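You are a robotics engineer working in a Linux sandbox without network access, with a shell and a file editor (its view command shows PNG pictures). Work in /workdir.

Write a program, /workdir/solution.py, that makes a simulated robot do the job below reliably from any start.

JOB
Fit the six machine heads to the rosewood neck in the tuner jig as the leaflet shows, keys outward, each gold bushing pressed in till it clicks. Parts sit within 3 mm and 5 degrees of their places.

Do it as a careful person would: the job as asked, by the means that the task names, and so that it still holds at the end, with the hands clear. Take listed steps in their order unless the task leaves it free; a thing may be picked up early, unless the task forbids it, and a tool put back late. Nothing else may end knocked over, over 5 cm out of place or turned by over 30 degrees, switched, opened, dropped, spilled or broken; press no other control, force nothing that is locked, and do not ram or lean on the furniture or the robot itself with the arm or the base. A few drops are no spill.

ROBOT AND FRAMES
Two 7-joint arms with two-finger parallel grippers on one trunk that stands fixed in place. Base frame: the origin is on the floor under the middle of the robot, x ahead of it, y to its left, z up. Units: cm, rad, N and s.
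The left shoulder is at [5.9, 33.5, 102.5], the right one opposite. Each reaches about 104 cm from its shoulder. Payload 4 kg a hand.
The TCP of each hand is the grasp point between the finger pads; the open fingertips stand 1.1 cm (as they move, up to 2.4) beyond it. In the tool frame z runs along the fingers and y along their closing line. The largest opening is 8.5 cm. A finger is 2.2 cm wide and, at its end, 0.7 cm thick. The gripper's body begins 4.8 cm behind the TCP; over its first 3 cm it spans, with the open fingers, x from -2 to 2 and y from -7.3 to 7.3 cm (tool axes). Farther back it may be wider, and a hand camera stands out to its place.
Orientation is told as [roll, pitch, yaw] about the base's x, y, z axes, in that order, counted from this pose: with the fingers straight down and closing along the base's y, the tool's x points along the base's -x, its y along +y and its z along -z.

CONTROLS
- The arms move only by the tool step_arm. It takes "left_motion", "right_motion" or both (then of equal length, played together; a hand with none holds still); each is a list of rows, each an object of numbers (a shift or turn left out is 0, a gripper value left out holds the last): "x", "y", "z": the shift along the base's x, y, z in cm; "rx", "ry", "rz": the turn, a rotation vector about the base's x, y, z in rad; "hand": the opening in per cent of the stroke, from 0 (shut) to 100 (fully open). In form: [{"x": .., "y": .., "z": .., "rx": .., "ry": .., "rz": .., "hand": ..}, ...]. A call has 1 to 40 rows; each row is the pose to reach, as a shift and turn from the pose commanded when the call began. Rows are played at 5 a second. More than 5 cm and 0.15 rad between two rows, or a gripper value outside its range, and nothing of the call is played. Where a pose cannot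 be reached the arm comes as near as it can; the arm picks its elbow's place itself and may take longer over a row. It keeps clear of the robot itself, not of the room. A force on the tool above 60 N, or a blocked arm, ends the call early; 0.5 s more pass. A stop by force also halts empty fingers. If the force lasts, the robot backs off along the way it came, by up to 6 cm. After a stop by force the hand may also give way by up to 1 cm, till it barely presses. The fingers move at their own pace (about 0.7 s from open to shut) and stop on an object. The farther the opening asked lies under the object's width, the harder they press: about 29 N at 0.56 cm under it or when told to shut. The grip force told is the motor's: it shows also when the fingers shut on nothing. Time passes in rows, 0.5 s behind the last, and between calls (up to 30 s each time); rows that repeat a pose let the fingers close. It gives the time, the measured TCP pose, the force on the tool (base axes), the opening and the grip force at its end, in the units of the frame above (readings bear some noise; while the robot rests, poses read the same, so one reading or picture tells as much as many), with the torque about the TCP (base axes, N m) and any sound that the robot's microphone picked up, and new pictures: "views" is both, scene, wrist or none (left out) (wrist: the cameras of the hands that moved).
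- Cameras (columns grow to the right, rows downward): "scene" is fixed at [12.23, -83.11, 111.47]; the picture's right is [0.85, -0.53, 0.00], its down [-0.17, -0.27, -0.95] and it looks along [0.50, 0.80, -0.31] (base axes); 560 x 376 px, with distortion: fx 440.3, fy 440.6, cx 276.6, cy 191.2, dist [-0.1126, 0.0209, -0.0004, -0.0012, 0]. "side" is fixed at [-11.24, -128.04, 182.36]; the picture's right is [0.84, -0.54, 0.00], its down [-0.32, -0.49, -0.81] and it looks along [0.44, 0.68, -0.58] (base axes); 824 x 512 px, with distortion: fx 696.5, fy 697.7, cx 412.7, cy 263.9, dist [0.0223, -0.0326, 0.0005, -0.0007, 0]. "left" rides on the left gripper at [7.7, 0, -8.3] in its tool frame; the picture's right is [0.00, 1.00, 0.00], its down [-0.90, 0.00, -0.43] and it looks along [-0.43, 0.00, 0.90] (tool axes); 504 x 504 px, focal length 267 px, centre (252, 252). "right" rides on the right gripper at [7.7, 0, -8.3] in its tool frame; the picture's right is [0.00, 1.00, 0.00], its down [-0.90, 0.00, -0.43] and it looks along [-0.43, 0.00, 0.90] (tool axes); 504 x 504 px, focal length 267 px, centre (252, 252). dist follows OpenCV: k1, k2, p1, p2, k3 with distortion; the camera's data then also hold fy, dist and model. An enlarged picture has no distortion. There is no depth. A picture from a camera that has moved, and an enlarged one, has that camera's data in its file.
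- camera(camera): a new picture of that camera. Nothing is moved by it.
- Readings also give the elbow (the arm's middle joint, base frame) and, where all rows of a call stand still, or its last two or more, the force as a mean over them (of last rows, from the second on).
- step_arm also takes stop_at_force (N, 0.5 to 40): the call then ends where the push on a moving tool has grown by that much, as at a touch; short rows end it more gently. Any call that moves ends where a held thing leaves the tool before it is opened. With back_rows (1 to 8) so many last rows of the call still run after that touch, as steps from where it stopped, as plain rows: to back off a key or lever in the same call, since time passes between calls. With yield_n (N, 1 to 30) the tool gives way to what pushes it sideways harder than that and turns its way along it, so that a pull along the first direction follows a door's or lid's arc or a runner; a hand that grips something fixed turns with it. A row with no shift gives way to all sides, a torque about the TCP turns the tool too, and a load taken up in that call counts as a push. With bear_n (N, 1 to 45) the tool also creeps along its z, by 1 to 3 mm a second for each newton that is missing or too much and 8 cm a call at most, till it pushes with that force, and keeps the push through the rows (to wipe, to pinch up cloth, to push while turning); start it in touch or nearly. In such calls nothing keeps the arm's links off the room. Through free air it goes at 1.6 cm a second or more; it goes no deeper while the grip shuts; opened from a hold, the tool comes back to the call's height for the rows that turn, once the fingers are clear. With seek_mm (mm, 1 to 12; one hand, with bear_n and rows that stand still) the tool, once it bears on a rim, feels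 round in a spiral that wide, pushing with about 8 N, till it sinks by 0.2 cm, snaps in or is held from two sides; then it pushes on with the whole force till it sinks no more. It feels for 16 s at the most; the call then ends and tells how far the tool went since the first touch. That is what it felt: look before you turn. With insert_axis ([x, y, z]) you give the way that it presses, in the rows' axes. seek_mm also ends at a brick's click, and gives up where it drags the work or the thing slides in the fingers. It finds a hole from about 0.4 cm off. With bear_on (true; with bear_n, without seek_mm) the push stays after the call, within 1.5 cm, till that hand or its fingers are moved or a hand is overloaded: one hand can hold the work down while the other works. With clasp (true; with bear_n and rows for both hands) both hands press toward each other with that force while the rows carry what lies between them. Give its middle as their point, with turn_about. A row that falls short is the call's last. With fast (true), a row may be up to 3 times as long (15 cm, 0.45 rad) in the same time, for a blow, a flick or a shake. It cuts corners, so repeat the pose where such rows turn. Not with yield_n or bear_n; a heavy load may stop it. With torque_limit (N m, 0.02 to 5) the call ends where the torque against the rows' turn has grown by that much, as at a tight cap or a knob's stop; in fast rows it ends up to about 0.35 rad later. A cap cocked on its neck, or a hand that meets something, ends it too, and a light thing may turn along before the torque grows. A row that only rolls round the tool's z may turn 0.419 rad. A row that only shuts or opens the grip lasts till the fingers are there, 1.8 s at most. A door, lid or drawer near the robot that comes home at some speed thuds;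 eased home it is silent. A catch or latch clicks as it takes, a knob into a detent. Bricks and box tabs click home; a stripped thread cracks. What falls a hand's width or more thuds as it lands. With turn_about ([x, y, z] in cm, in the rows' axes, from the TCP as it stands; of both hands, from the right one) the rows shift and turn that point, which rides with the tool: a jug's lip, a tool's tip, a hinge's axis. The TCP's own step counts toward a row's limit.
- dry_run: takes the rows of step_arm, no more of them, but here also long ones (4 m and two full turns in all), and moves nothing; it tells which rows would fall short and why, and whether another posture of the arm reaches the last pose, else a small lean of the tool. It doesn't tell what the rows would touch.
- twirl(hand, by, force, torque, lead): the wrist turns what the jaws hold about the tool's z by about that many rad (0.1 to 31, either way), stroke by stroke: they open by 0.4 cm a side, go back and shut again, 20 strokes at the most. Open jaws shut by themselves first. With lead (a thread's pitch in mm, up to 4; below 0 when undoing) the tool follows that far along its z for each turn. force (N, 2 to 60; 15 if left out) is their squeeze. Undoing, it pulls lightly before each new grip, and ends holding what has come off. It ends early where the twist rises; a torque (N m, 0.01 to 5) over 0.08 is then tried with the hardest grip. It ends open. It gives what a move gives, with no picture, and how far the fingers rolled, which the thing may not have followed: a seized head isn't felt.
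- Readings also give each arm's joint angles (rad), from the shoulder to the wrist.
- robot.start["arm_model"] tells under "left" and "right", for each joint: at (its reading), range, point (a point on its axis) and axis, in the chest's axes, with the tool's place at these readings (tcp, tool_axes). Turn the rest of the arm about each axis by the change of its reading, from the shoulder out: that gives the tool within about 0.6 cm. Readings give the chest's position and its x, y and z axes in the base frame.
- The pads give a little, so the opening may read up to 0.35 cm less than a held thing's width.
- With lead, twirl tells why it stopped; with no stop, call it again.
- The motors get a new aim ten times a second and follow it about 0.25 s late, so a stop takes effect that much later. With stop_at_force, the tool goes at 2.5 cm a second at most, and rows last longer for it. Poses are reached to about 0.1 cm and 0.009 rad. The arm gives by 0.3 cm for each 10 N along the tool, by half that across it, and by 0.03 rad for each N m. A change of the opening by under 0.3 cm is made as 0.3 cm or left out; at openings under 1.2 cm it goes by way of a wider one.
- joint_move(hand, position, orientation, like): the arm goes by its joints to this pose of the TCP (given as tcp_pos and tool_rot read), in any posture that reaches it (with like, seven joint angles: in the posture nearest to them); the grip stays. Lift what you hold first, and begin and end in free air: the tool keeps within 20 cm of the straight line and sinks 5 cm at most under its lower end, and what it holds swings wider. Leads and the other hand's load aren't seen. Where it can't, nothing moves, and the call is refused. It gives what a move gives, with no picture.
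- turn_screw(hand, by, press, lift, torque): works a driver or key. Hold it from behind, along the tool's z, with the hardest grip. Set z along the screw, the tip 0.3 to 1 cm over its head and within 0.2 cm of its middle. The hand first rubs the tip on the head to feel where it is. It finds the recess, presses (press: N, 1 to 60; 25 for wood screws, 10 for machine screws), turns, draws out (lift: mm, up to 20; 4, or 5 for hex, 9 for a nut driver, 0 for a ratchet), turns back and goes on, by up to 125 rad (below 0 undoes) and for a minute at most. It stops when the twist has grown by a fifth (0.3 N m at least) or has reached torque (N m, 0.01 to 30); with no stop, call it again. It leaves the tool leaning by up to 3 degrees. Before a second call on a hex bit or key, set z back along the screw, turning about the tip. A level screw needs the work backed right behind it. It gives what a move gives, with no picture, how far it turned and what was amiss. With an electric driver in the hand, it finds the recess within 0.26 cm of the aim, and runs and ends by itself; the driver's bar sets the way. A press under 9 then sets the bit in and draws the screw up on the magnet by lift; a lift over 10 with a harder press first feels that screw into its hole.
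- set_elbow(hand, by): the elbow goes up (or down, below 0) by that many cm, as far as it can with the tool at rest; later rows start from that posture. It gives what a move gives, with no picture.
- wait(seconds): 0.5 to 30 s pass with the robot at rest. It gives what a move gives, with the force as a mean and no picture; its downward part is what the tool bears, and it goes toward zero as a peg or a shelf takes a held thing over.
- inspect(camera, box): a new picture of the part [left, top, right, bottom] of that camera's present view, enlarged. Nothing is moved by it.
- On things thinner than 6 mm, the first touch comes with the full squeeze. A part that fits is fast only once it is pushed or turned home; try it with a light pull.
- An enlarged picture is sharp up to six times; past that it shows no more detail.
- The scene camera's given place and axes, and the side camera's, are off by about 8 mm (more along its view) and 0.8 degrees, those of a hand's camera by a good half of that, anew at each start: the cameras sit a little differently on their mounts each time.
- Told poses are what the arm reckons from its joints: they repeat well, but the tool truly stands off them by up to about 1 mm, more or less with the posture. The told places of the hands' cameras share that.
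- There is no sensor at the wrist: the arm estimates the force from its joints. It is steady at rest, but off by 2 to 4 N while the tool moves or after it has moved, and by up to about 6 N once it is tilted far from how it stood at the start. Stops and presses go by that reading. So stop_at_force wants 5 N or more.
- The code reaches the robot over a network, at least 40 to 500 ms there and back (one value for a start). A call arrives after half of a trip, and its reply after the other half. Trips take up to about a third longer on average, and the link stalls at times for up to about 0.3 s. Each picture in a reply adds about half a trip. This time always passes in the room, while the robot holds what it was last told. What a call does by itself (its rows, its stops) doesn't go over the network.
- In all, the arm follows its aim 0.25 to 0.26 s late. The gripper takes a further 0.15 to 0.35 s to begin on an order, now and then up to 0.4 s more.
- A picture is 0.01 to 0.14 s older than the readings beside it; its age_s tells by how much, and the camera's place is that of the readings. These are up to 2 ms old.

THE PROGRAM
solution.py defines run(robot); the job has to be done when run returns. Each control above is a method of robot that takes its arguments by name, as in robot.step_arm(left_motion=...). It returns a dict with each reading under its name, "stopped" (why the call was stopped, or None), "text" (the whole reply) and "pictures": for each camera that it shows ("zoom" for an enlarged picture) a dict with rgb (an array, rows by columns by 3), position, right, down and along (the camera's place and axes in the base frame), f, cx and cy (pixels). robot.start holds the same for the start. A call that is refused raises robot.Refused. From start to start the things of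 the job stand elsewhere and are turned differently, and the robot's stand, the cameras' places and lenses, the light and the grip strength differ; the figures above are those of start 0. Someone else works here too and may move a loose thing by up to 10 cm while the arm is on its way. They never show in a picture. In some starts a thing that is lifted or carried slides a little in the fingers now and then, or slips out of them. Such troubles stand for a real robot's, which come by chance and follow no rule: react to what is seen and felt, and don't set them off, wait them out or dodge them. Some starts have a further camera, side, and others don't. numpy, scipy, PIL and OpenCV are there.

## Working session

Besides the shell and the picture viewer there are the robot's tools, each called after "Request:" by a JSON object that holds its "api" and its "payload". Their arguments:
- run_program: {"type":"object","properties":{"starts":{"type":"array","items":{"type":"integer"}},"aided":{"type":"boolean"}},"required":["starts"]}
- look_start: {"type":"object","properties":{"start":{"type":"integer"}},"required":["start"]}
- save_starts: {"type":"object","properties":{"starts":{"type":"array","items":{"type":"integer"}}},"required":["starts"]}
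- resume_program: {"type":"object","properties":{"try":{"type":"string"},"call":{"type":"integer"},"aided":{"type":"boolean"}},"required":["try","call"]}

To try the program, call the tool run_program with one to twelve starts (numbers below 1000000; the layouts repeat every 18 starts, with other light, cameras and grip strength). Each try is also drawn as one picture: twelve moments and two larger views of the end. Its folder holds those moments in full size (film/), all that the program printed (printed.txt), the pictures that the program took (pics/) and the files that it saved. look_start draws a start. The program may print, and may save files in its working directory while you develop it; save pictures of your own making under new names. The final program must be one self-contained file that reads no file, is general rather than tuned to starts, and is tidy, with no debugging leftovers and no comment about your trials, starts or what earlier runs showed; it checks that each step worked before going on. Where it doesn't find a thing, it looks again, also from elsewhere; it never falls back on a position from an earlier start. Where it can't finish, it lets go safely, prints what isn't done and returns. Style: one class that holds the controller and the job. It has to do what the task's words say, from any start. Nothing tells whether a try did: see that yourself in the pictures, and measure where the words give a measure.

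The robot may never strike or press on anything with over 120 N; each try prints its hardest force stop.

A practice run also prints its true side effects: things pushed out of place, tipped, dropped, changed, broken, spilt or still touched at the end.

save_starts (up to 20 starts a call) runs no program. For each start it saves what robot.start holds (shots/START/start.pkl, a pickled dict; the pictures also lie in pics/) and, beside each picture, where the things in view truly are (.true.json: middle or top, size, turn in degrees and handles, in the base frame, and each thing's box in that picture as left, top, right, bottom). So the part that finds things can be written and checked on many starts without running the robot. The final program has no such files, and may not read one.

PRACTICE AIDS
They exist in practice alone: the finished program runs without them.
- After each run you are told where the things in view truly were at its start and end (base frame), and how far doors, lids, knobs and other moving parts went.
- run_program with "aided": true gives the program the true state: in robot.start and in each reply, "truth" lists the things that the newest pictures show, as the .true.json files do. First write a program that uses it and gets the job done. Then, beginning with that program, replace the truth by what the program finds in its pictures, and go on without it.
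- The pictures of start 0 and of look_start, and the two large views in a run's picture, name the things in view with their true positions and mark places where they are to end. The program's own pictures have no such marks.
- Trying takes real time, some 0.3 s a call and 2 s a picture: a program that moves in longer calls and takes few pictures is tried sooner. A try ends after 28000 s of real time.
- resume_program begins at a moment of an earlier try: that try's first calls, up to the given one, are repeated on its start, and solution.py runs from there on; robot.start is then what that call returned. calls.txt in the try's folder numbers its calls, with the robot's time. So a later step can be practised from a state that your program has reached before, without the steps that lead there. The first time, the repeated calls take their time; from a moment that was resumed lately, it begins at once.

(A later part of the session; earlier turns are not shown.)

View /tmp/m_left_1.png

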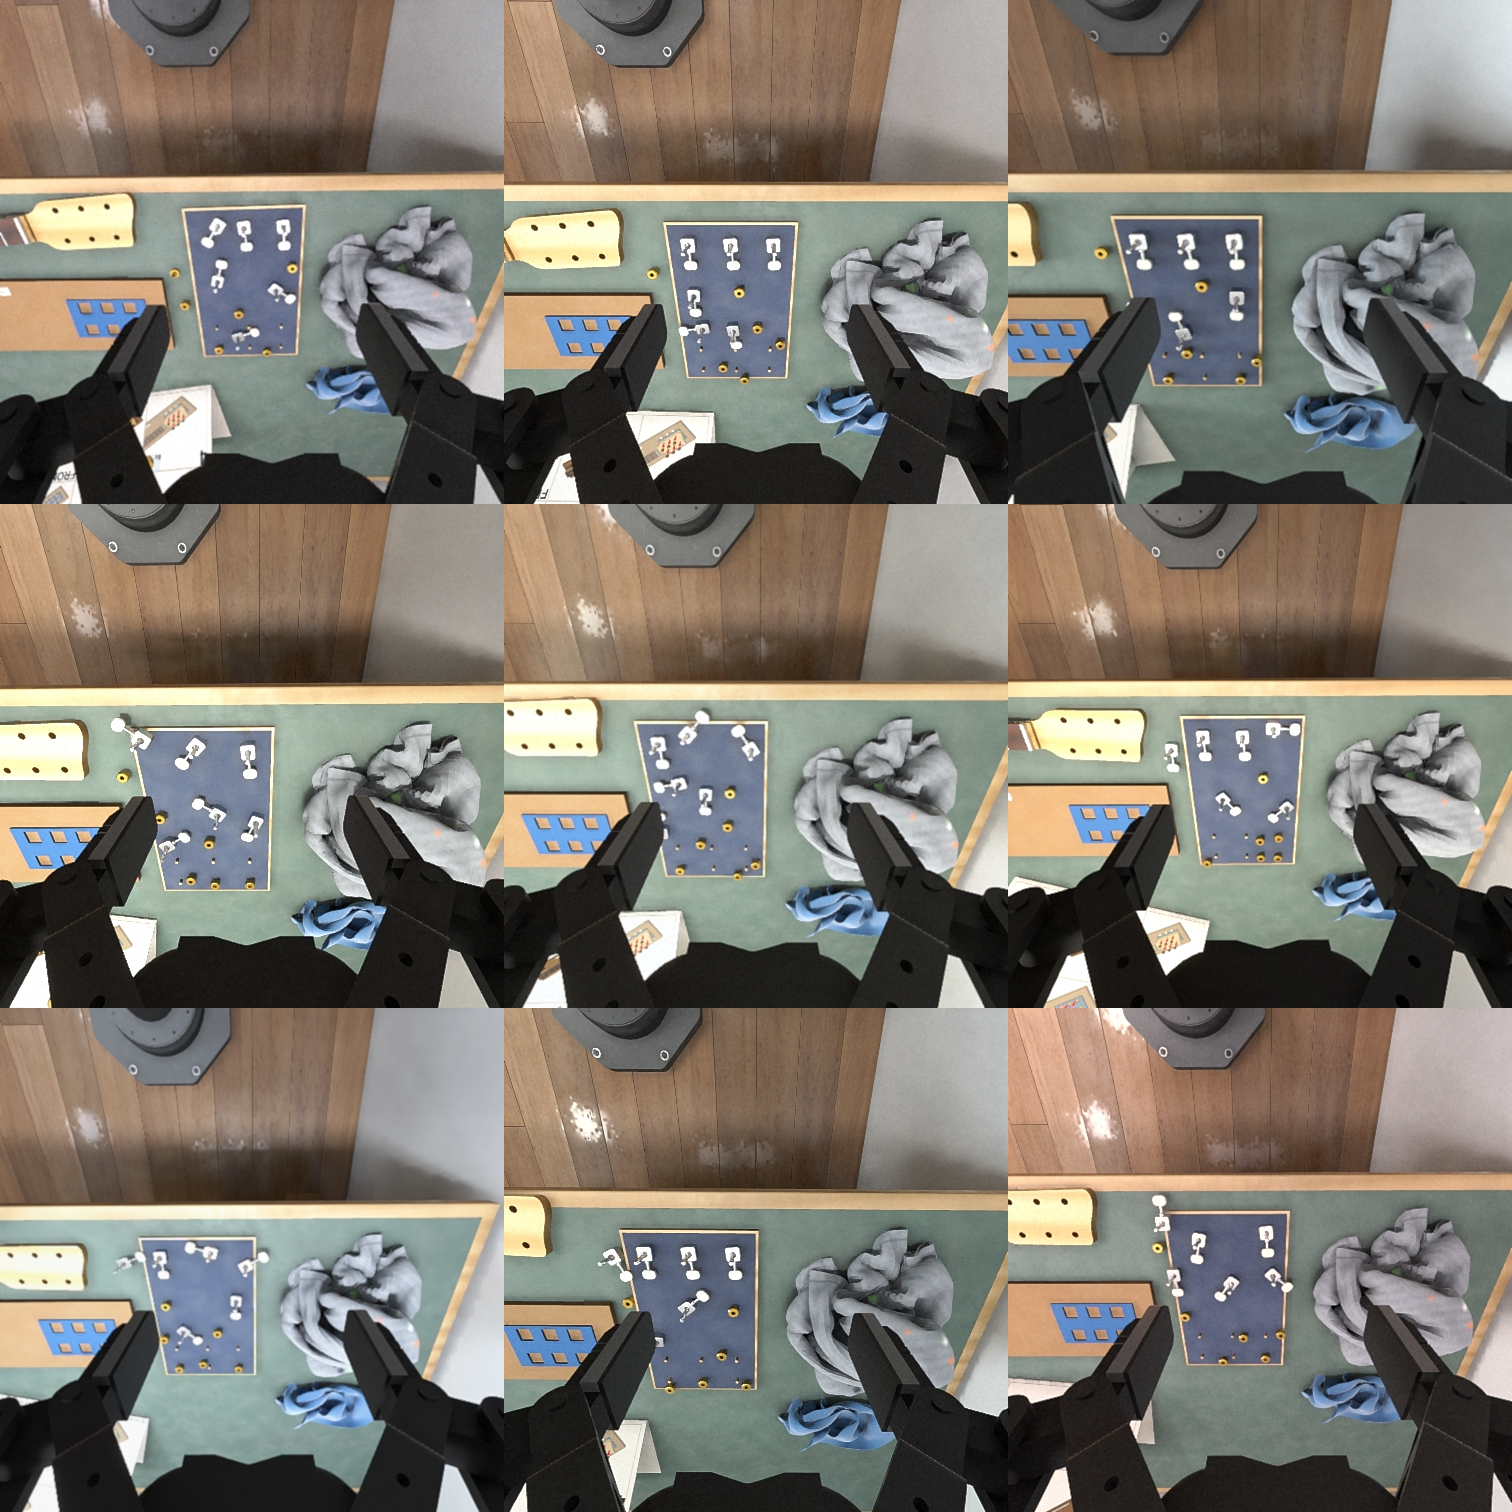

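```bash
cd /workdir; cat > solution.py <<'E'
import numpy as np, pickle
from scipy.spatial.transform import Rotation as Rot
from PIL import Image
def run(robot):
    st={'r':robot.start}
    def go(hand,p,rpy=(0,0,0),views=None,op=None):
        r=st['r']
        p0=np.array(r[hand+'_tcp_pos']); R0=Rot.from_euler('xyz',r[hand+'_tool_rot'])
        d=np.array(p)-p0; rv=(Rot.from_euler('xyz',rpy)*R0.inv()).as_rotvec()
        n=int(max(np.linalg.norm(d)/4,np.linalg.norm(rv)/.13))+1
        rows=[]
        for i in list(range(1,n+1))+[n]:
            a=i/n
            row=dict(zip(['x','y','z','rx','ry','rz'],map(float,np.r_[d*a,rv*a])))
            if op is not None: row['hand']=op
            rows.append(row)
        kw={hand+'_motion':rows}
        if views: kw['views']=views
        r=robot.step_arm(**kw); print(r['text']); st['r']={**st['r'],**r}
        return r
    def zoom(cam,box,name):
        r=robot.inspect(camera=cam,box=box); p=r['pictures']['zoom']
        print(name,r['text'],{k:(v if k!='rgb' else v.shape) for k,v in p.items()})
        Image.fromarray(p['rgb']).save(name+'.png')
    print([k for k in robot.start])
    zoom('scene',[280,95,465,235],'leaf')
    zoom('scene',[295,108,385,168],'leaf1')
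    zoom('scene',[365,108,460,168],'leaf2')
    zoom('scene',[283,158,370,218],'leaf3')
    zoom('scene',[355,160,450,225],'leaf4')
    go('right',[72,-3,90],views='wrist')
    zoom('right',[150,150,350,350],'pockets')
    go('right',[72,-42,90],views='wrist')
    go('right',[72,-25,90],views='wrist')
    zoom('right',[150,130,350,260],'label')
    go('right',[56,-5,90],views='wrist')
    go('right',[50,-25,100])
    go('left',[57.5,20.6,84],views='wrist')
    zoom('left',[180,180,330,330],'head')
    go('left',[57.5,20.6,84],(0,0,1.57),views='wrist')
    zoom('left',[180,180,330,330],'head2')
    go('left',[78,20.6,84],views='wrist')
    zoom('left',[140,180,330,330],'bush')
    zoom('scene',[75,180,245,240],'side')
E
```

```text
(no output)
```

Request:
{"api": "run_program", "payload": {"starts": [4]}}

```text
start 4: the program ran to its end; ended at 32 s after 19 calls; force stops 0; side effects: none; picture: runs/002_start4/film.png
truly, at the start (base frame, cm): tuner jig middle [73.0, -21.5, 76.0], turned -90.0 degrees; rosewood neck middle [56.2, -25.3, 75.3], turned -94.0 degrees; machine head middle [57.5, 26.6, 76.9], turned -86.0 degrees; machine head middle [57.5, 20.6, 76.9], turned -86.0 degrees; machine head middle [57.5, 14.5, 76.9], turned -90.0 degrees; machine head middle [65.5, 12.0, 76.9], turned -11.0 degrees; machine head middle [66.6, 19.0, 76.9], turned 113.0 degrees; machine head middle [58.3, 9.5, 76.0], turned -99.0 degrees; gold bushing middle [71.8, 17.6, 75.6], turned 69.0 degrees; gold bushing middle [78.8, 11.2, 75.6], turned 3.0 degrees; gold bushing middle [72.4, 10.2, 74.7], turned 159.0 degrees; gold bushing middle [82.5, 29.3, 75.6], turned 49.0 degrees; gold bushing middle [72.1, 28.9, 75.6], turned -2.0 degrees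; gold bushing middle [81.0, 14.5, 75.6], turned -180.0 degrees; grey t-shirt middle [66.5, 45.6, 78.1], its own corners (two of the hem, then the upper outer ends) [[52.9, 50.0, 74.2], [66.5, 47.4, 74.1], [57.9, 37.9, 74.3], [59.5, 53.5, 74.1]], the middle of its top edge [80.4, 44.7, 74.9], 13% lying open; tuner board middle [68.5, 20.5, 74.9], turned -90.0 degrees
truly, at the end (base frame, cm): tuner jig middle [73.0, -21.5, 76.0], turned -90.0 degrees; rosewood neck middle [56.2, -25.3, 75.3], turned -94.0 degrees; machine head middle [57.5, 26.6, 76.9], turned -86.0 degrees; machine head middle [57.5, 20.6, 76.9], turned -86.0 degrees; machine head middle [57.5, 14.5, 76.9], turned -90.0 degrees; machine head middle [65.5, 12.0, 76.9], turned -11.0 degrees; machine head middle [66.6, 19.0, 76.9], turned 113.0 degrees; machine head middle [58.3, 9.5, 76.0], turned -99.0 degrees; gold bushing middle [71.8, 17.6, 75.6], turned 69.0 degrees; gold bushing middle [78.8, 11.2, 75.6], turned 3.0 degrees; gold bushing middle [72.4, 10.2, 74.7], turned 159.0 degrees; gold bushing middle [82.5, 29.3, 75.6], turned 49.0 degrees; gold bushing middle [72.1, 28.9, 75.6], turned -2.0 degrees; gold bushing middle [81.0, 14.5, 75.6], turned -180.0 degrees; tuner board middle [68.5, 20.5, 74.9], turned -90.0 degrees; grey t-shirt middle [66.5, 45.6, 78.1], its own corners (two of the hem, then the upper outer ends) [[52.9, 50.0, 74.2], [66.5, 47.4, 74.1], [57.9, 37.9, 74.3], [59.5, 53.5, 74.1]], the middle of its top edge [80.4, 44.7, 74.9], 13% lying open
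, 1.1]
left_ft_torque: [0.32, -0.03, 0.04]
left_opening: 8.51
left_finger_force: 0.0
left_joint angles: [-0.148, 0.843, -0.689, 1.478, 0.585, 1.03, 0.885]
left_elbow: [36.7, 38.29, 130.81]
right_tcp_pos: [50.05, -25.0, 99.98]
right_tool_rot: [-0.003, 0.0, 0.0]
right_contact_force: [-1.4, -1.4, -2.4]
right_ft_torque: [0.23, -0.17, 0.12]
right_opening: 8.51
right_finger_force: 0.0
right_joint angles: [-0.33, 0.483, -0.782, 1.529, 0.353, 1.276, 2.642]
right_elbow: [23.9, -39.89, 139.91]
left joints allow a turn about the tool's z of: [2.443, -5.061]
chest position: [0.0, -0.02, 102.48]
chest axes: [[1.0, 0.0, 0.0], [0.0, 1.0, 0.0], [0.0, 0.0, 1.0]]
head2 3.36 times; it has an f, cx and cy of its own {'position': array([57.66, 13.1 , 92.42]), 'right': array([-1.    , -0.004 , -0.0023]), 'down': array([-0.0046,  0.9034,  0.4288]), 'along': array([ 4.000e-04,  4.288e-01, -9.034e-01]), 'f': 896.6, 'cx': 241.9, 'cy': 241.9, 'age_s': 0.038, 'rgb': (504, 504, 3)}
time_s: 30.0
left_tcp_pos: [77.5, 20.55, 83.93]
left_tool_rot: [0.0, -0.007, 0.029]
left_contact_force: [-3.0, -1.2, 1.9]
left_ft_torque: [0.12, -0.3, 0.13]
left_opening: 8.51
left_finger_force: 0.0
left_joint angles: [0.154, 1.393, -0.841, 0.072, 0.834, 1.695, 2.904]
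left_elbow: [47.02, 27.4, 110.42]
left hand out of reach, approached as far as the arm can: row 13 (row 13: joint 4 at its end (1 is at the shoulder); short by 0.5 cm and 0.035 rad)
right_tcp_pos: [50.05, -25.01, 99.98]
right_tool_rot: [-0.003, 0.0, 0.0]
right_contact_force: [0.5, -0.5, -1.3]
right_ft_torque: [0.07, 0.09, 0.2]
right_opening: 8.51
right_finger_force: 0.0
right_joint angles: [-0.33, 0.483, -0.782, 1.529, 0.353, 1.276, 2.642]
right_elbow: [23.9, -39.89, 139.91]
left joints allow a turn about the tool's z of: [0.175, -5.934]
chest position: [0.0, -0.02, 102.48]
chest axes: [[1.0, 0.0, 0.0], [0.0, 1.0, 0.0], [0.0, 0.0, 1.0]]
bush 2.65 times; it has an f, cx and cy of its own {'position': array([69.88, 20.46, 92.25]), 'right': array([-2.960e-02,  9.995e-01, -2.000e-04]), 'down': array([0.8998, 0.0267, 0.4356]), 'along': array([ 0.4354,  0.0127, -0.9001]), 'f': 707.8, 'cx': 297.1, 'cy': 244.0, 'age_s': 0.023, 'rgb': (504, 504, 3)}
side 3.21 times; it has an f, cx and cy of its own {'position': array([ -6.96, -70.73, 106.97]), 'right': array([ 0.6304, -0.7763,  0.    ]), 'down': array([-0.1784, -0.1448, -0.9732]), 'along': array([ 0.7555,  0.6135, -0.2298]), 'f': 1487.4, 'cx': 661.5, 'cy': 125.7, 'age_s': 0.108, 'rgb': (375, 560, 3)}
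```

```bash
cd /workdir/runs/002_start4; ls . pics film; cat calls.txt; grep -v -E "elbow|chest|ft_tor|finger_f" printed.txt | head -70; cd /workdir; cat > mont.py <<'E'
import sys
from PIL import Image
def mont(files,out,cols=3,scale=1):
    ims=[Image.open(f).convert('RGB') if isinstance(f,str) else Image.fromarray(f) for f in files]
    w=max(i.size[0] for i in ims);h=max(i.size[1] for i in ims)
    rows=(len(ims)+cols-1)//cols
    M=Image.new('RGB',(w*cols,h*rows))
    for j,i in enumerate(ims): M.paste(i,((j%cols)*w,(j//cols)*h))
    if scale!=1: M=M.resize((int(M.size[0]*scale),int(M.size[1]*scale)),Image.LANCZOS)
    M.save(out)
if __name__=='__main__':
    mont(sys.argv[3:],'/tmp/m.png',int(sys.argv[1]),float(sys.argv[2]))
E
cd runs/002_start4; python3 ../../mont.py 2 1 leaf1.png leaf2.png leaf3.png leaf4.png
```

```text
.:
bush.png
calls.txt
film
film.png
head.png
head2.png
label.png
leaf.png
leaf1.png
leaf2.png
leaf3.png
leaf4.png
pics
pockets.png
printed.txt
side.png
solution.py

film:
00_0s.png
01_6s.png
02_6s.png
03_13s.png
04_13s.png
05_19s.png
06_19s.png
07_25s.png
08_25s.png
09_31s.png
10_31s.png
11_32s.png

pics:
000_left.json
000_left.png
000_right.json
000_right.png
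000_scene.json
000_scene.png
000_side.json
000_side.png
001_zoom.json
001_zoom.png
002_zoom.json
002_zoom.png
003_zoom.json
003_zoom.png
004_zoom.json
004_zoom.png
005_zoom.json
005_zoom.png
006_right.json
006_right.png
008_zoom.json
008_zoom.png
009_right.json
009_right.png
010_right.json
010_right.png
012_zoom.json
012_zoom.png
013_right.json
013_right.png
016_left.json
016_left.png
017_zoom.json
017_zoom.png
018_left.json
018_left.png
020_zoom.json
020_zoom.png
021_left.json
021_left.png
022_zoom.json
022_zoom.png
024_zoom.json
024_zoom.png
1 0.2 s inspect
2 0.8 s inspect
3 1.4 s inspect
4 2.1 s inspect
5 2.7 s inspect
6 6.2 s step_arm
7 6.7 s inspect
8 10.6 s step_arm
9 12.8 s step_arm
10 13.3 s inspect
11 16.2 s step_arm
12 18.6 s step_arm
13 20.9 s step_arm
14 21.4 s inspect
15 25.4 s step_arm
16 25.9 s inspect
17 30.0 s step_arm
18 30.5 s inspect
19 31.2 s inspect
leaf 2.62 times; it has an f, cx and cy of its own {'position': array([ -6.96, -70.73, 106.97]), 'right': array([ 0.6304, -0.7763,  0.    ]), 'down': array([-0.1784, -0.1448, -0.9732]), 'along': array([ 0.7555,  0.6135, -0.2298]), 'f': 1213.8, 'cx': 22.2, 'cy': 258.2, 'age_s': 0.064, 'rgb': (375, 560, 3)}
leaf1 6.14 times; it has an f, cx and cy of its own {'position': array([ -6.96, -70.73, 106.97]), 'right': array([ 0.6304, -0.7763,  0.    ]), 'down': array([-0.1784, -0.1448, -0.9732]), 'along': array([ 0.7555,  0.6135, -0.2298]), 'f': 2842.7, 'cx': -113.0, 'cy': 516.5, 'age_s': 0.086, 'rgb': (375, 560, 3)}
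leaf2 5.67 times; it has an f, cx and cy of its own {'position': array([ -6.96, -70.73, 106.97]), 'right': array([ 0.6304, -0.7763,  0.    ]), 'down': array([-0.1784, -0.1448, -0.9732]), 'along': array([ 0.7555,  0.6135, -0.2298]), 'f': 2624.6, 'cx': -503.8, 'cy': 494.5, 'age_s': 0.097, 'rgb': (375, 560, 3)}
leaf3 6.23 times; it has an f, cx and cy of its own {'position': array([ -6.96, -70.73, 106.97]), 'right': array([ 0.6304, -0.7763,  0.    ]), 'down': array([-0.1784, -0.1448, -0.9732]), 'along': array([ 0.7555,  0.6135, -0.2298]), 'f': 2883.6, 'cx': -32.3, 'cy': 207.7, 'age_s': 0.072, 'rgb': (375, 560, 3)}
leaf4 5.68 times; it has an f, cx and cy of its own {'position': array([ -6.96, -70.73, 106.97]), 'right': array([ 0.6304, -0.7763,  0.    ]), 'down': array([-0.1784, -0.1448, -0.9732]), 'along': array([ 0.7555,  0.6135, -0.2298]), 'f': 2629.1, 'cx': -444.8, 'cy': 180.0, 'age_s': 0.103, 'rgb': (375, 560, 3)}
time_s: 6.2
left_tcp_pos: [50.79, 31.73, 99.31]
left_tool_rot: [0.002, -0.002, -0.004]
left_contact_force: [0.1, -1.6, 1.6]
left_opening: 8.51
left_joint angles: [-0.682, 0.703, -1.278, 1.538, 0.681, 1.408, 2.503]
right_tcp_pos: [70.64, -3.56, 90.65]
right_tool_rot: [0.002, -0.002, 0.0]
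right_contact_force: [-1.3, -2.7, -0.1]
right_opening: 8.51
right_joint angles: [0.421, 1.304, -0.538, 0.035, 0.532, 1.806, 2.704]
right hand out of reach, approached as far as the arm can: row 9 (row 9: joint 4 at its end (1 is at the shoulder); short by 1.6 cm and 0.0 rad)
right joints allow a turn about the tool's z of: [5.76, -0.349]
pockets 2.52 times; it has an f, cx and cy of its own {'position': array([62.92, -3.68, 99.02]), 'right': array([0.0011, 1.    , 0.0014]), 'down': array([ 0.9017, -0.0016,  0.4323]), 'along': array([ 4.323e-01,  8.000e-04, -9.017e-01]), 'f': 672.4, 'cx': 257.0, 'cy': 257.0, 'age_s': 0.041, 'rgb': (504, 504, 3)}
time_s: 10.6
left_tcp_pos: [50.8, 31.73, 99.31]
left_tool_rot: [0.002, -0.002, -0.004]
left_contact_force: [-0.4, -2.1, 1.8]
left_opening: 8.51
left_joint angles: [-0.682, 0.703, -1.278, 1.538, 0.681, 1.408, 2.503]
right_tcp_pos: [71.99, -42.0, 90.09]
right_tool_rot: [0.002, -0.002, 0.0]
right_contact_force: [0.2, -1.3, -2.4]
right_opening: 8.51
right_joint angles: [-0.318, 1.072, -0.654, 0.686, 0.565, 1.497, 3.063]
right joints allow a turn about the tool's z of: [6.283, 0.0]
time_s: 12.8
left_tcp_pos: [50.79, 31.74, 99.31]
left_tool_rot: [0.002, -0.002, -0.002]
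left_contact_force: [-0.2, -1.9, 2.1]
left_opening: 8.51
left_joint angles: [-0.684, 0.703, -1.278, 1.538, 0.681, 1.408, 2.503]
right_tcp_pos: [72.04, -24.98, 89.94]
right_tool_rot: [0.0, -0.002, 0.0]
right_contact_force: [1.3, -1.9, -1.9]
right_opening: 8.51
right_joint angles: [-0.058, 1.066, -0.632, 0.698, 0.545, 1.487, 2.808]
right joints allow a turn about the tool's z of: [6.283, -0.349]
label 2.52 times; it has an f, cx and cy of its own {'position': array([ 64.34, -25.12,  98.29]), 'right': array([0.0016, 1.    , 0.0016]), 'down': array([ 0.902 , -0.0021,  0.4318]), 'along': array([ 4.318e-01,  8.000e-04, -9.020e-01]), 'f': 672.4, 'cx': 257.0, 'cy': 395.6, 'age_s': 0.024, 'rgb': (504, 504, 3)}
time_s: 16.2
left_tcp_pos: [50.8, 31.74, 99.31]
left_tool_rot: [0.002, -0.002, -0.004]
left_contact_force: [0.2, -1.4, 2.5]
left_opening: 8.51
left_joint angles: [-0.682, 0.703, -1.278, 1.538, 0.681, 1.408, 2.505]
right_tcp_pos: [55.98, -5.03, 90.02]
right_tool_rot: [0.0, -0.002, 0.0]
right_contact_force: [0.1, -1.7, -1.3]
right_opening: 8.51
right_joint angles: [0.194, 0.836, -0.653, 1.225, 0.499, 1.236, 2.299]
right joints allow a turn about the tool's z of: [6.283, -0.873]
time_s: 18.6
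left_tcp_pos: [50.81, 31.72, 99.3]
left_tool_rot: [0.002, -0.002, -0.004]
left_contact_force: [0.0, -2.1, 1.8]
left_opening: 8.51
left_joint angles: [-0.682, 0.703, -1.278, 1.538, 0.681, 1.408, 2.505]
right_tcp_pos: [49.93, -24.96, 100.02]
right_tool_rot: [-0.002, 0.0, 0.0]
right_contact_force: [-0.2, -2.3, -1.8]
right_opening: 8.51
right_joint angles: [-0.33, 0.482, -0.784, 1.532, 0.351, 1.274, 2.642]
right joints allow a turn about the tool's z of: [6.283, -1.047]
time_s: 20.9
left_tcp_pos: [57.42, 20.57, 83.97]
```

View /tmp/m.png

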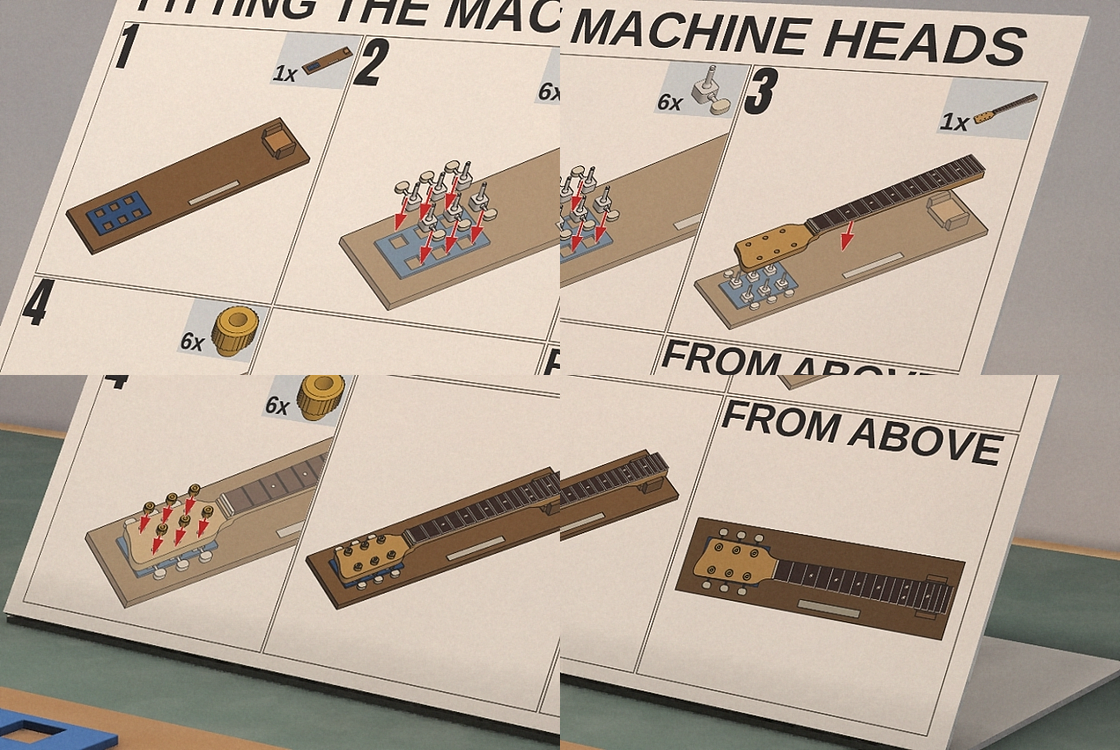

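```bash
cd /workdir/runs/002_start4; python3 ../../mont.py 3 1 pockets.png label.png head.png head2.png bush.png side.png pics/009_right.png pics/013_right.png pics/016_left.png
```

```text
(no output)
```

View /tmp/m.png

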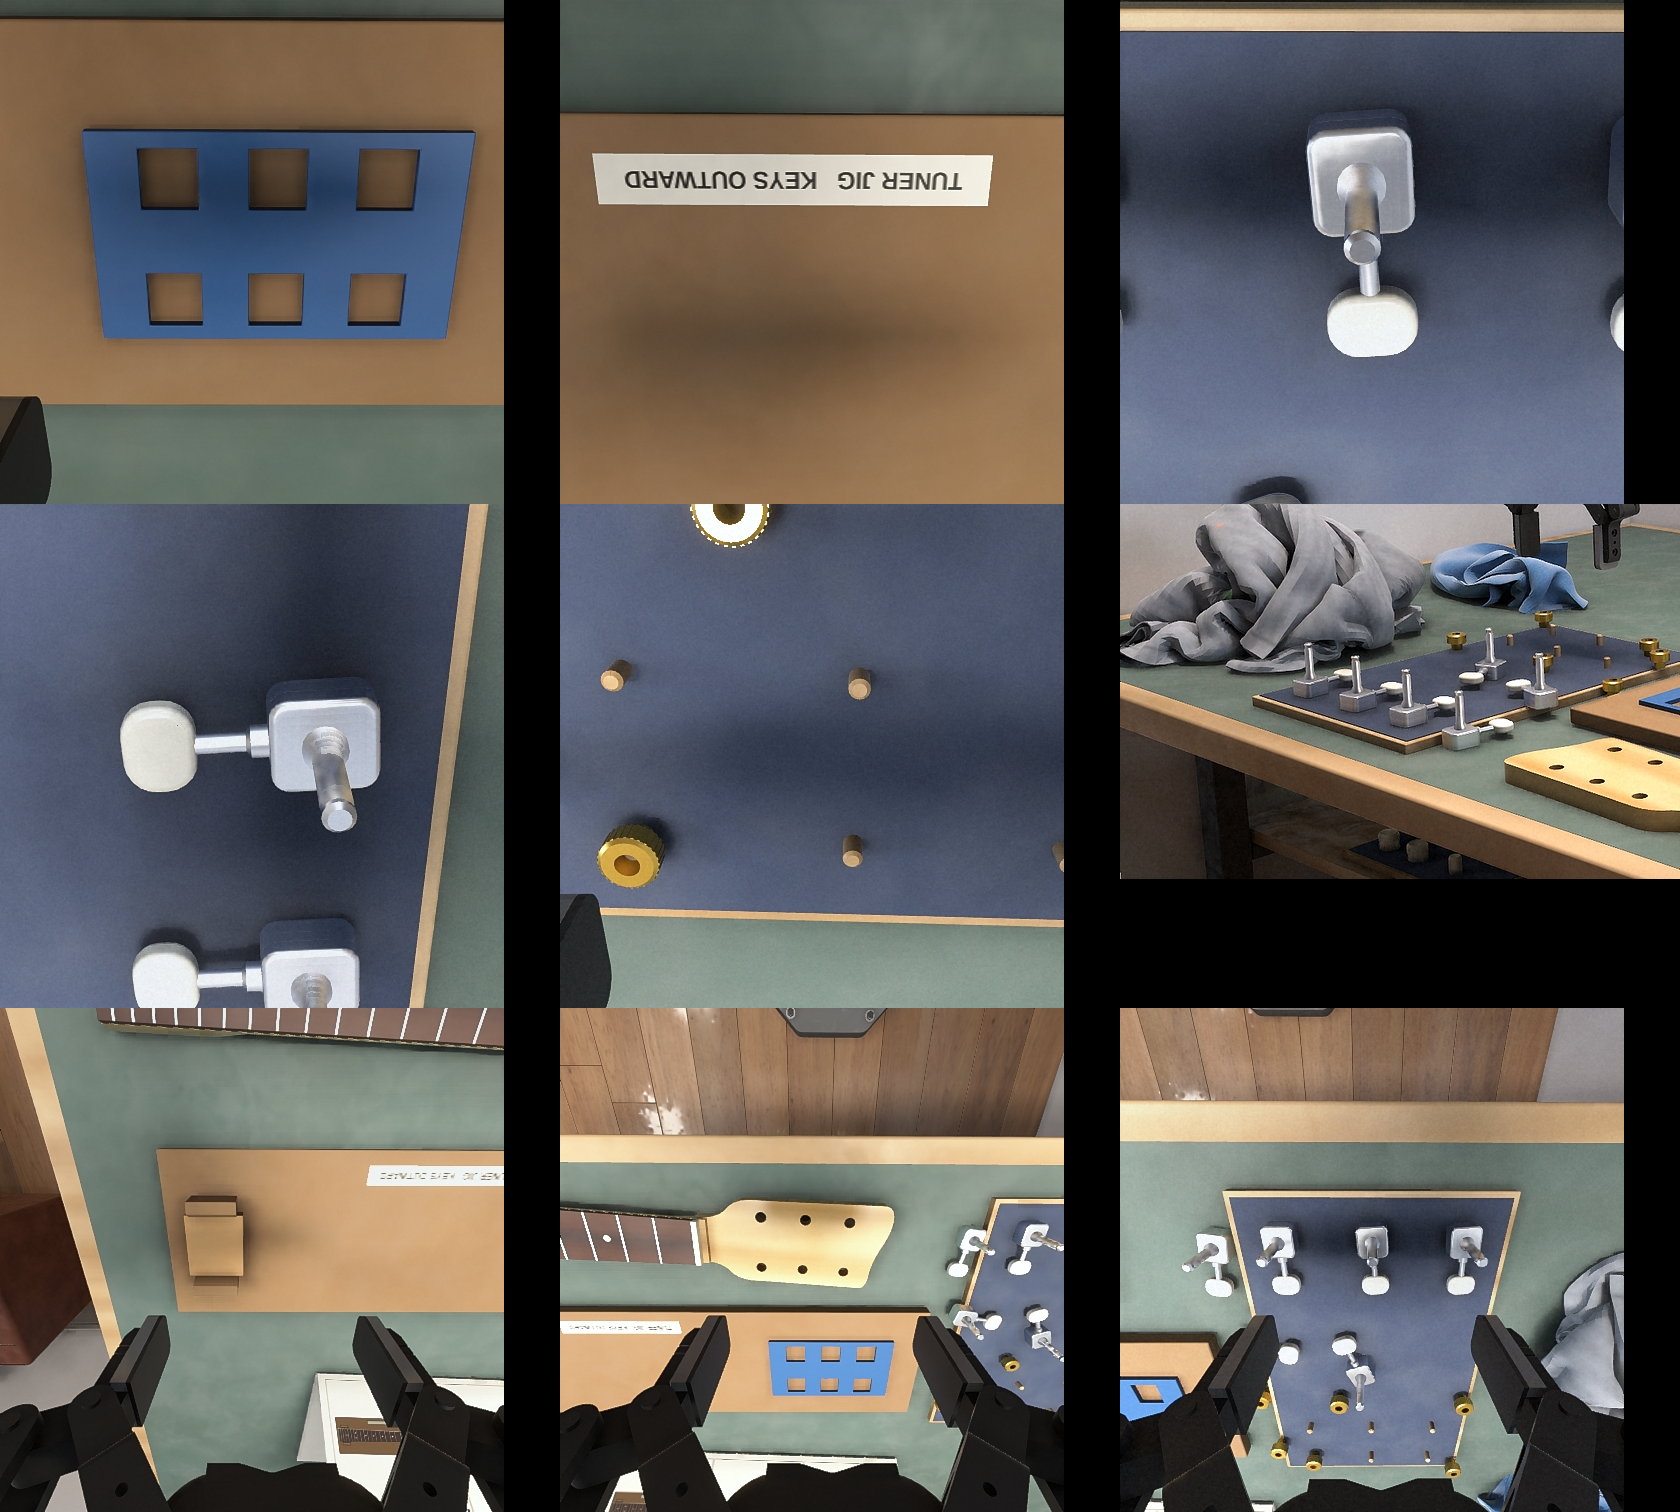

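```bash
cd /workdir; cat > dev.py <<'E'
import numpy as np, pickle
from scipy.spatial.transform import Rotation as Rot
R0=np.diag([-1.,1,-1])
def T(R=np.eye(3),p=(0,0,0)):
    M=np.eye(4);M[:3,:3]=R;M[:3,3]=p;return M
def tool(p,yaw=0,lean=0):
    return T(Rot.from_euler('z',yaw,degrees=True).as_matrix()@Rot.from_euler('y',-lean,degrees=True).as_matrix()@R0,p)
class Dev:
    def __init__(s,robot):
        s.robot=robot; s.r=dict(robot.start); s.log=[]
    def pose(s,h):
        return T(Rot.from_euler('xyz',s.r[h+'_tool_rot']).as_matrix()@R0,s.r[h+'_tcp_pos'])
    def upd(s,r):
        s.r.update({k:v for k,v in r.items() if k!='pictures'})
    def go(s,h,M,op=None,v=4,hold=1,**kw):
        P=s.pose(h); d=M[:3,3]-P[:3,3]; rv=Rot.from_matrix(M[:3,:3]@P[:3,:3].T).as_rotvec()
        n=int(max(np.linalg.norm(d)/v,np.linalg.norm(rv)/.13))+1
        rows=[]
        for i in list(range(1,n+1))+[n]*hold:
            row=dict(zip(['x','y','z','rx','ry','rz'],map(float,np.r_[d,rv]*i/n)))
            if op is not None: row['hand']=op
            rows.append(row)
        r=s.robot.step_arm(**{h+'_motion':rows},**kw); s.upd(r)
        Q=s.pose(h)
        print(h,'t',r['time_s'],'at',r[h+'_tcp_pos'],'err',np.round(Q[:3,3]-M[:3,3],2),np.round(Rot.from_matrix(Q[:3,:3]@M[:3,:3].T).as_rotvec(),3),'F',r[h+'_contact_force'],'op',r[h+'_opening'],r[h+'_finger_force'],'q',r[h+'_joint angles'],r['stopped'],[l for l in r['text'].split('\n') if not l.startswith(('left_','right_','chest','time')) and 'allow a turn' not in l])
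        return r
    def pic(s,cam,name,at=None,half=100):
        if at is None: p=s.robot.camera(camera=cam)['pictures'][cam]
        else:
            if len(at)==3:
                P=s.pose(cam); c=P[:3,:3].T@(np.array(at)-P[:3,3])-[7.7,0,-8.3]
                c=np.array([[0,1,0],[-.903,0,-.43],[-.43,0,.903]])@c
                at=252+266.8*c[:2]/c[2]
            u,v=[int(np.clip(a,half,504-half)) for a in at]
            p=s.robot.inspect(camera=cam,box=[u-half,v-half,u+half,v+half])['pictures']['zoom']
        s.log.append(dict(name=name,cam=cam,pic=p,r={k:v for k,v in s.r.items() if k not in('pictures','text')}))
        return p
    def save(s):
        pickle.dump(s.log,open('log.pkl','wb'))
E
cat > solution.py <<'E'
import sys; sys.path.insert(0,'/workdir')
from dev import *
def run(robot):
    d=Dev(robot)
    tr={}
    for t in robot.start['truth'] if isinstance(robot.start['truth'],list) else robot.start['truth']['things']: tr.setdefault(t['name'],[]).append(t)
    jy=tr['tuner jig'][0]['centre'][1]
    c=np.array([73,jy+18.6,75.7])
    d.go('right',tool([45,-45,100]))
    for k,(off,yaw,lean) in enumerate([((-10,0,14),0,10),((-10,5,12),-5,20),((-2,0,7),0,25),((-8,8,12),40,15),((-8,10,12),80,0),((-12,6,14),130,-10),((-10,6,12),180,-20),((-4,2,9),180,-30),((-8,4,12),240,-15),((-10,8,12),290,10),((-4,2,9),300,25),((-8,4,12),240,-15),((-8,4,12),130,-10)]):
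        d.go('left',tool(c+off,yaw,lean))
        d.pic('left','plate',c,110)
    hd=np.array([57.5,20.6,76.5])
    for off,yaw,lean in [((0,0,8),130,0),((0,0,7),180,20),((0,0,7),270,25),((0,0,7),180,-30),((0,0,7),90,30),((0,0,7),45,0),((0,0,7),0,30),((0,0,7),0,-20)]:
        d.go('left',tool(hd+off,yaw,lean))
        d.pic('left','head',hd,60)
    hd=np.array([72.1,28.9,75.6])
    for off,yaw,lean in [((0,0,7),0,0),((0,0,5),0,35),((0,0,6),90,20),((0,0,7),180,-30)]:
        d.go('left',tool(hd+off,yaw,lean))
        d.pic('left','bush',hd,42)
    d.go('left',tool([62,10,92],0,10))
    hd=np.array([57.8,-4,75.6])
    for off,yaw,lean in [((0,0,8),0,0),((0,0,8),0,30),((0,3,8),80,10),((0,3,8),170,-20)]:
        d.go('left',tool(hd+off,yaw,lean))
        d.pic('left','neck',hd,130)
    d.go('left',tool([62,10,92],0,10))
    for o in [100,60,25,0]:
        d.go('left',tool([69,-12,84],0,25),op=o,hold=4)
        d.pic('left','fing',(252,350),150)
    d.save()
E
```

```text
(no output)
```

Request:
{"api": "run_program", "payload": {"starts": [4], "aided": true}}

```text
start 4: the program ran to its end; ended at 109 s after 69 calls; force stops 0; side effects: none; picture: runs/003_start4/film.png
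truly, at the start (base frame, cm): tuner jig middle [73.0, -21.5, 76.0], turned -90.0 degrees; rosewood neck middle [56.2, -25.3, 75.3], turned -94.0 degrees; machine head middle [57.5, 26.6, 76.9], turned -86.0 degrees; machine head middle [57.5, 20.6, 76.9], turned -86.0 degrees; machine head middle [57.5, 14.5, 76.9], turned -90.0 degrees; machine head middle [65.5, 12.0, 76.9], turned -11.0 degrees; machine head middle [66.6, 19.0, 76.9], turned 113.0 degrees; machine head middle [58.3, 9.5, 76.0], turned -99.0 degrees; gold bushing middle [71.8, 17.6, 75.6], turned 69.0 degrees; gold bushing middle [78.8, 11.2, 75.6], turned 3.0 degrees; gold bushing middle [72.4, 10.2, 74.7], turned 159.0 degrees; gold bushing middle [82.5, 29.3, 75.6], turned 49.0 degrees; gold bushing middle [72.1, 28.9, 75.6], turned -2.0 degrees; gold bushing middle [81.0, 14.5, 75.6], turned -180.0 degrees; grey t-shirt middle [66.5, 45.6, 78.1], its own corners (two of the hem, then the upper outer ends) [[52.9, 50.0, 74.2], [66.5, 47.4, 74.1], [57.9, 37.9, 74.3], [59.5, 53.5, 74.1]], the middle of its top edge [80.4, 44.7, 74.9], 13% lying open; tuner board middle [68.5, 20.5, 74.9], turned -90.0 degrees
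truly, at the end (base frame, cm): tuner jig middle [73.0, -21.5, 76.0], turned -90.0 degrees; rosewood neck middle [56.2, -25.3, 75.3], turned -94.0 degrees; machine head middle [57.5, 26.6, 76.9], turned -86.0 degrees; machine head middle [57.5, 20.6, 76.9], turned -86.0 degrees; machine head middle [57.5, 14.5, 76.9], turned -90.0 degrees; machine head middle [65.5, 12.0, 76.9], turned -11.0 degrees; machine head middle [66.6, 19.0, 76.9], turned 113.0 degrees; machine head middle [58.3, 9.5, 76.0], turned -99.0 degrees; gold bushing middle [71.8, 17.6, 75.6], turned 69.0 degrees; gold bushing middle [78.8, 11.2, 75.6], turned 3.0 degrees; gold bushing middle [72.4, 10.2, 74.7], turned 159.0 degrees; gold bushing middle [82.5, 29.3, 75.6], turned 49.0 degrees; gold bushing middle [72.1, 28.9, 75.6], turned -2.0 degrees; gold bushing middle [81.0, 14.5, 75.6], turned -180.0 degrees; tuner board middle [68.5, 20.5, 74.9], turned -90.0 degrees; machine head leaflet middle [101.7, -13.7, 87.3], turned -93.0 degrees
 8.51 0.1 q [1.066, 1.461, 1.887, 1.127, -1.616, 1.866, -3.06] None ['left hand out of reach, approached as far as the arm can: row 5 (row 5: joint 7 at its end (1 is at the shoulder); short by 3.4 cm and 0.035 rad)']
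left t 94.6 at [57.83, -3.97, 83.67] err [0.03 0.03 0.07] [-0.003 -0.002 -0.002] F [-0.4, 1.2, 1.7] op 8.51 0.1 q [1.428, 1.637, 1.96, 1.606, -1.709, 1.442, -2.998] None []
left t 96.3 at [57.81, -3.86, 83.72] err [ 0.01 -2.86  0.12] [ 0.232 -0.284 -1.32 ] F [1.2, 1.9, 1.8] op 8.51 0.0 q [1.461, 1.494, 1.77, 1.585, -1.545, 1.257, -3.061] None ['left hand out of reach, approached as far as the arm can: row 1 (row 1: joint 7 at its end (1 is at the shoulder); short by 0.1 cm and 0.07 rad)']
left t 97.9 at [57.82, -3.84, 83.68] err [ 0.02 -2.84  0.08] [ 1.228 -0.089 -2.651] F [1.1, 1.8, 1.9] op 8.51 0.1 q [1.461, 1.496, 1.772, 1.585, -1.545, 1.257, -3.063] None ['left hand out of reach, approached as far as the arm can: row 1 (row 1: joint 7 at its end (1 is at the shoulder); short by 0.1 cm and 0.122 rad)']
left t 100.6 at [62.0, 10.02, 92.04] err [0.   0.02 0.04] [-0.003 -0.    -0.007] F [-0.1, -1.5, 2.3] op 8.51 0.0 q [1.026, 1.225, 1.723, 1.323, -1.33, 1.632, -2.789] None []
left t 102.4 at [65.54, -0.98, 87.95] err [-3.46 11.02  3.95] [0.003 0.134 0.001] F [-1.0, -1.4, 2.1] op 8.51 0.1 q [1.096, 1.407, 1.829, 1.145, -1.543, 1.571, -3.067] None ['left hand out of reach, approached as far as the arm can: row 4 (row 4: joint 7 at its end (1 is at the shoulder); short by 1.8 cm and 0.017 rad)']
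left t 104.4 at [65.5, -1.12, 87.96] err [-3.5  10.88  3.96] [0.002 0.134 0.001] F [-0.9, 0.3, 2.3] op 5.11 0.1 q [1.101, 1.391, 1.799, 1.147, -1.517, 1.55, -3.068] None ['left hand out of reach, approached as far as the arm can: row 1 (row 1: joint 7 at its end (1 is at the shoulder); short by 2.9 cm and 0.035 rad)']
left t 106.5 at [65.52, -1.21, 87.86] err [-3.48 10.79  3.86] [ 0.001  0.132 -0.009] F [0.5, -0.3, 1.9] op 2.11 0.1 q [1.1, 1.403, 1.82, 1.148, -1.541, 1.562, -3.058] None ['left hand out of reach, approached as far as the arm can: row 1 (row 1: joint 7 at its end (1 is at the shoulder); short by 2.9 cm and 0.035 rad)']
left t 108.5 at [65.57, -1.31, 87.83] err [-3.43 10.69  3.83] [ 0.001  0.132 -0.009] F [-0.8, -0.3, 1.3] op 0.0 25.8 q [1.101, 1.393, 1.798, 1.145, -1.524, 1.546, -3.061] None ['left hand out of reach, approached as far as the arm can: row 1 (row 1: joint 7 at its end (1 is at the shoulder); short by 3.9 cm and 0.035 rad)']
```

```bash
cd /workdir/runs/003_start4; cut -c1-210 printed.txt | head -28; python3 - <<'E'
import pickle,sys
sys.path.insert(0,'/workdir')
from mont import mont
L=pickle.load(open('log.pkl','rb'))
mont([l['pic']['rgb'] for l in L if l['name'] in('head','bush')],'/tmp/m.png',4,0.8)
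E
```

```text
right t 2.5 at [44.98, -45.06, 99.96] err [-0.02 -0.06 -0.04] [0.002 0.    0.   ] F [-0.5, -1.5, -0.2] op 8.51 0.1 q [-0.976, 0.447, -0.977, 1.655, 0.386, 1.248, 3.061] None []
left t 5.7 at [63.02, -2.88, 89.71] err [0.02 0.02 0.01] [0.002 0.002 0.002] F [2.3, -0.3, -0.4] op 8.51 0.1 q [0.284, 1.056, -0.935, 0.937, 0.932, 1.356, 2.119] None []
left t 7.9 at [62.95, 2.08, 87.7] err [-0.05 -0.02  0.  ] [ 0.002 -0.004 -0.003] F [-0.9, 0.1, 2.5] op 8.51 0.1 q [0.12, 0.944, -0.925, 1.363, 1.114, 1.044, 1.969] None []
left t 10.2 at [70.98, -2.9, 82.71] err [-0.02 -0.    0.01] [-0.003  0.     0.004] F [-0.7, 0.8, 1.8] op 8.51 0.0 q [0.295, 1.134, -0.801, 1.04, 1.189, 1.035, 1.943] None []
left t 12.9 at [65.03, 5.13, 87.73] err [0.03 0.03 0.03] [-0.002  0.003  0.002] F [0.4, -1.3, 2.6] op 8.51 0.1 q [0.257, 1.025, -0.778, 1.009, 0.93, 1.351, 1.466] None []
left t 15.7 at [65.02, 7.1, 87.66] err [ 0.02 -0.   -0.04] [ 0.003  0.001 -0.007] F [-1.2, -1.7, 2.6] op 8.51 0.0 q [0.15, 1.068, -0.798, 0.869, 0.689, 1.415, 1.016] None []
left t 18.7 at [60.99, 3.12, 89.71] err [-0.01  0.02  0.01] [ 0.004 -0.003  0.002] F [-1.3, -0.7, 1.0] op 8.51 0.2 q [0.14, 0.862, -0.684, 1.216, 0.527, 1.065, 0.054] None []
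left t 21.6 at [63.03, 3.0, 87.69] err [ 0.03 -0.1  -0.01] [-0.004 -0.004  0.001] F [-1.8, 0.6, 0.3] op 8.51 0.1 q [0.424, 0.764, -0.265, 1.379, 0.545, 0.784, -0.939] None []
left t 23.7 at [68.97, -0.88, 84.71] err [-0.03  0.02  0.01] [ 0.003 -0.    -0.002] F [-0.5, 1.1, 2.2] op 8.51 0.1 q [0.55, 0.887, -0.133, 1.288, 0.698, 0.642, -1.11] None []
left t 27.1 at [64.99, 1.09, 87.7] err [-0.01 -0.01  0.  ] [-0.001 -0.002 -0.   ] F [-1.0, -2.6, 2.1] op 8.51 0.1 q [0.607, 1.045, -0.021, 0.717, 0.281, 1.408, -1.714] None []
left t 30.2 at [63.0, 5.21, 87.75] err [0.   0.11 0.05] [-0.003 -0.001  0.007] F [-0.4, -0.9, 0.9] op 8.51 0.1 q [0.353, 0.827, -0.072, 1.168, -0.089, 1.028, -2.285] None []
left t 32.4 at [68.98, -0.98, 84.61] err [-0.02 -0.08 -0.09] [ 0.003  0.006 -0.008] F [-3.4, 0.3, 0.2] op 8.51 0.0 q [0.316, 0.93, -0.133, 1.148, -0.239, 0.742, -2.314] None []
left t 36.0 at [65.01, 1.12, 87.73] err [0.01 0.02 0.03] [-0.003 -0.002  0.002] F [1.0, -2.9, 2.4] op 8.51 0.0 q [0.614, 1.045, 0.005, 0.717, 0.258, 1.407, -1.707] None []
left t 40.5 at [65.05, 1.16, 87.69] err [ 0.05  0.06 -0.01] [-0.     0.002 -0.002] F [-0.3, -1.8, 2.8] op 8.51 0.1 q [0.218, 0.967, -0.6, 1.018, 0.478, 1.117, 0.143] None []
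left t 43.3 at [57.45, 20.54, 84.54] err [-0.05 -0.06  0.04] [-0.003 -0.005 -0.002] F [-0.8, -1.8, 0.4] op 8.51 0.1 q [-0.098, 0.803, -0.59, 1.48, 0.494, 1.005, 0.257] None []
left t 46.5 at [57.52, 20.63, 83.47] err [ 0.02  0.03 -0.03] [0.002 0.009 0.008] F [0.6, -3.1, 1.9] op 8.51 0.1 q [0.045, 1.019, -0.363, 1.011, 0.204, 1.497, -0.354] None []
left t 50.7 at [57.53, 20.59, 83.48] err [ 0.03 -0.01 -0.02] [ 0.005 -0.    -0.007] F [-0.9, 0.3, -0.6] op 8.51 0.1 q [-0.143, 0.77, -0.216, 1.569, -0.379, 0.848, -1.321] None []
left t 55.0 at [57.45, 20.59, 83.51] err [-0.05 -0.01  0.01] [-0.004  0.002  0.001] F [-0.5, -0.4, 2.2] op 8.51 0.1 q [0.527, 0.581, 0.279, 2.068, 0.567, 0.014, -0.897] None []
left t 59.6 at [57.49, 20.54, 83.46] err [-0.01 -0.06 -0.04] [-0.002  0.    -0.004] F [0.7, -1.6, 4.8] op 8.51 0.0 q [0.276, 0.951, -0.438, 1.281, 0.792, 1.395, 0.654] None []
left t 62.8 at [57.51, 20.61, 83.58] err [0.01 0.01 0.08] [ 0.003 -0.    -0.001] F [0.2, -1.2, 0.6] op 8.51 0.0 q [-0.216, 0.911, -0.852, 1.477, 0.737, 1.094, 1.567] None []
left t 66.0 at [57.45, 20.64, 83.49] err [-0.05  0.04 -0.01] [-0.003  0.001  0.   ] F [-1.0, 0.4, -0.1] op 8.51 0.1 q [-0.131, 0.688, -0.656, 2.046, 1.651, 0.543, 1.333] None []
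left t 69.3 at [57.51, 20.52, 83.45] err [ 0.01 -0.08 -0.05] [ 0.004 -0.    -0.003] F [-0.8, -2.7, 2.5] op 8.51 0.1 q [-0.145, 1.169, -0.963, 1.009, 0.684, 1.616, 2.513] None []
left t 71.8 at [72.17, 29.05, 82.67] err [0.07 0.15 0.07] [-0.002 -0.     0.003] F [0.8, -0.7, 2.7] op 8.51 0.0 q [-0.216, 1.203, -0.937, 0.819, 0.864, 1.412, 2.717] None []
left t 74.7 at [72.06, 28.77, 80.63] err [-0.04 -0.13  0.03] [ 0.    -0.     0.003] F [-1.1, 2.2, 1.2] op 8.51 0.0 q [-0.363, 0.97, -0.757, 1.698, 1.738, 0.564, 1.656] None []
left t 78.9 at [72.09, 28.91, 81.54] err [-0.01  0.01 -0.06] [-0.     0.    -0.005] F [-0.3, -2.0, 4.8] op 8.51 0.0 q [0.016, 1.208, -0.686, 0.761, 0.965, 1.497, 1.044] None []
left t 83.2 at [72.16, 28.89, 82.68] err [ 0.06 -0.01  0.08] [-0.002  0.002  0.006] F [-1.1, 0.2, 0.0] op 8.51 0.1 q [-0.119, 0.81, -0.328, 1.606, 0.894, 0.337, -0.846] None []
left t 89.8 at [61.94, 9.99, 91.9] err [-0.06 -0.01 -0.1 ] [ 0.007  0.002 -0.004] F [-0.1, -0.6, 2.4] op 8.51 0.1 q [0.915, 0.85, 0.997, 1.312, -0.71, 1.171, -3.065] None []
left t 92.2 at [58.46, -1.05, 85.21] err [0.66 2.95 1.61] [-0.007 -0.038 -0.013] F [1.0, -1.7, 1.6] op 8.51 0.1 q [1.066, 1.461, 1.887, 1.127, -1.616, 1.866, -3.06] None ['left hand out of reach, approached as 
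```

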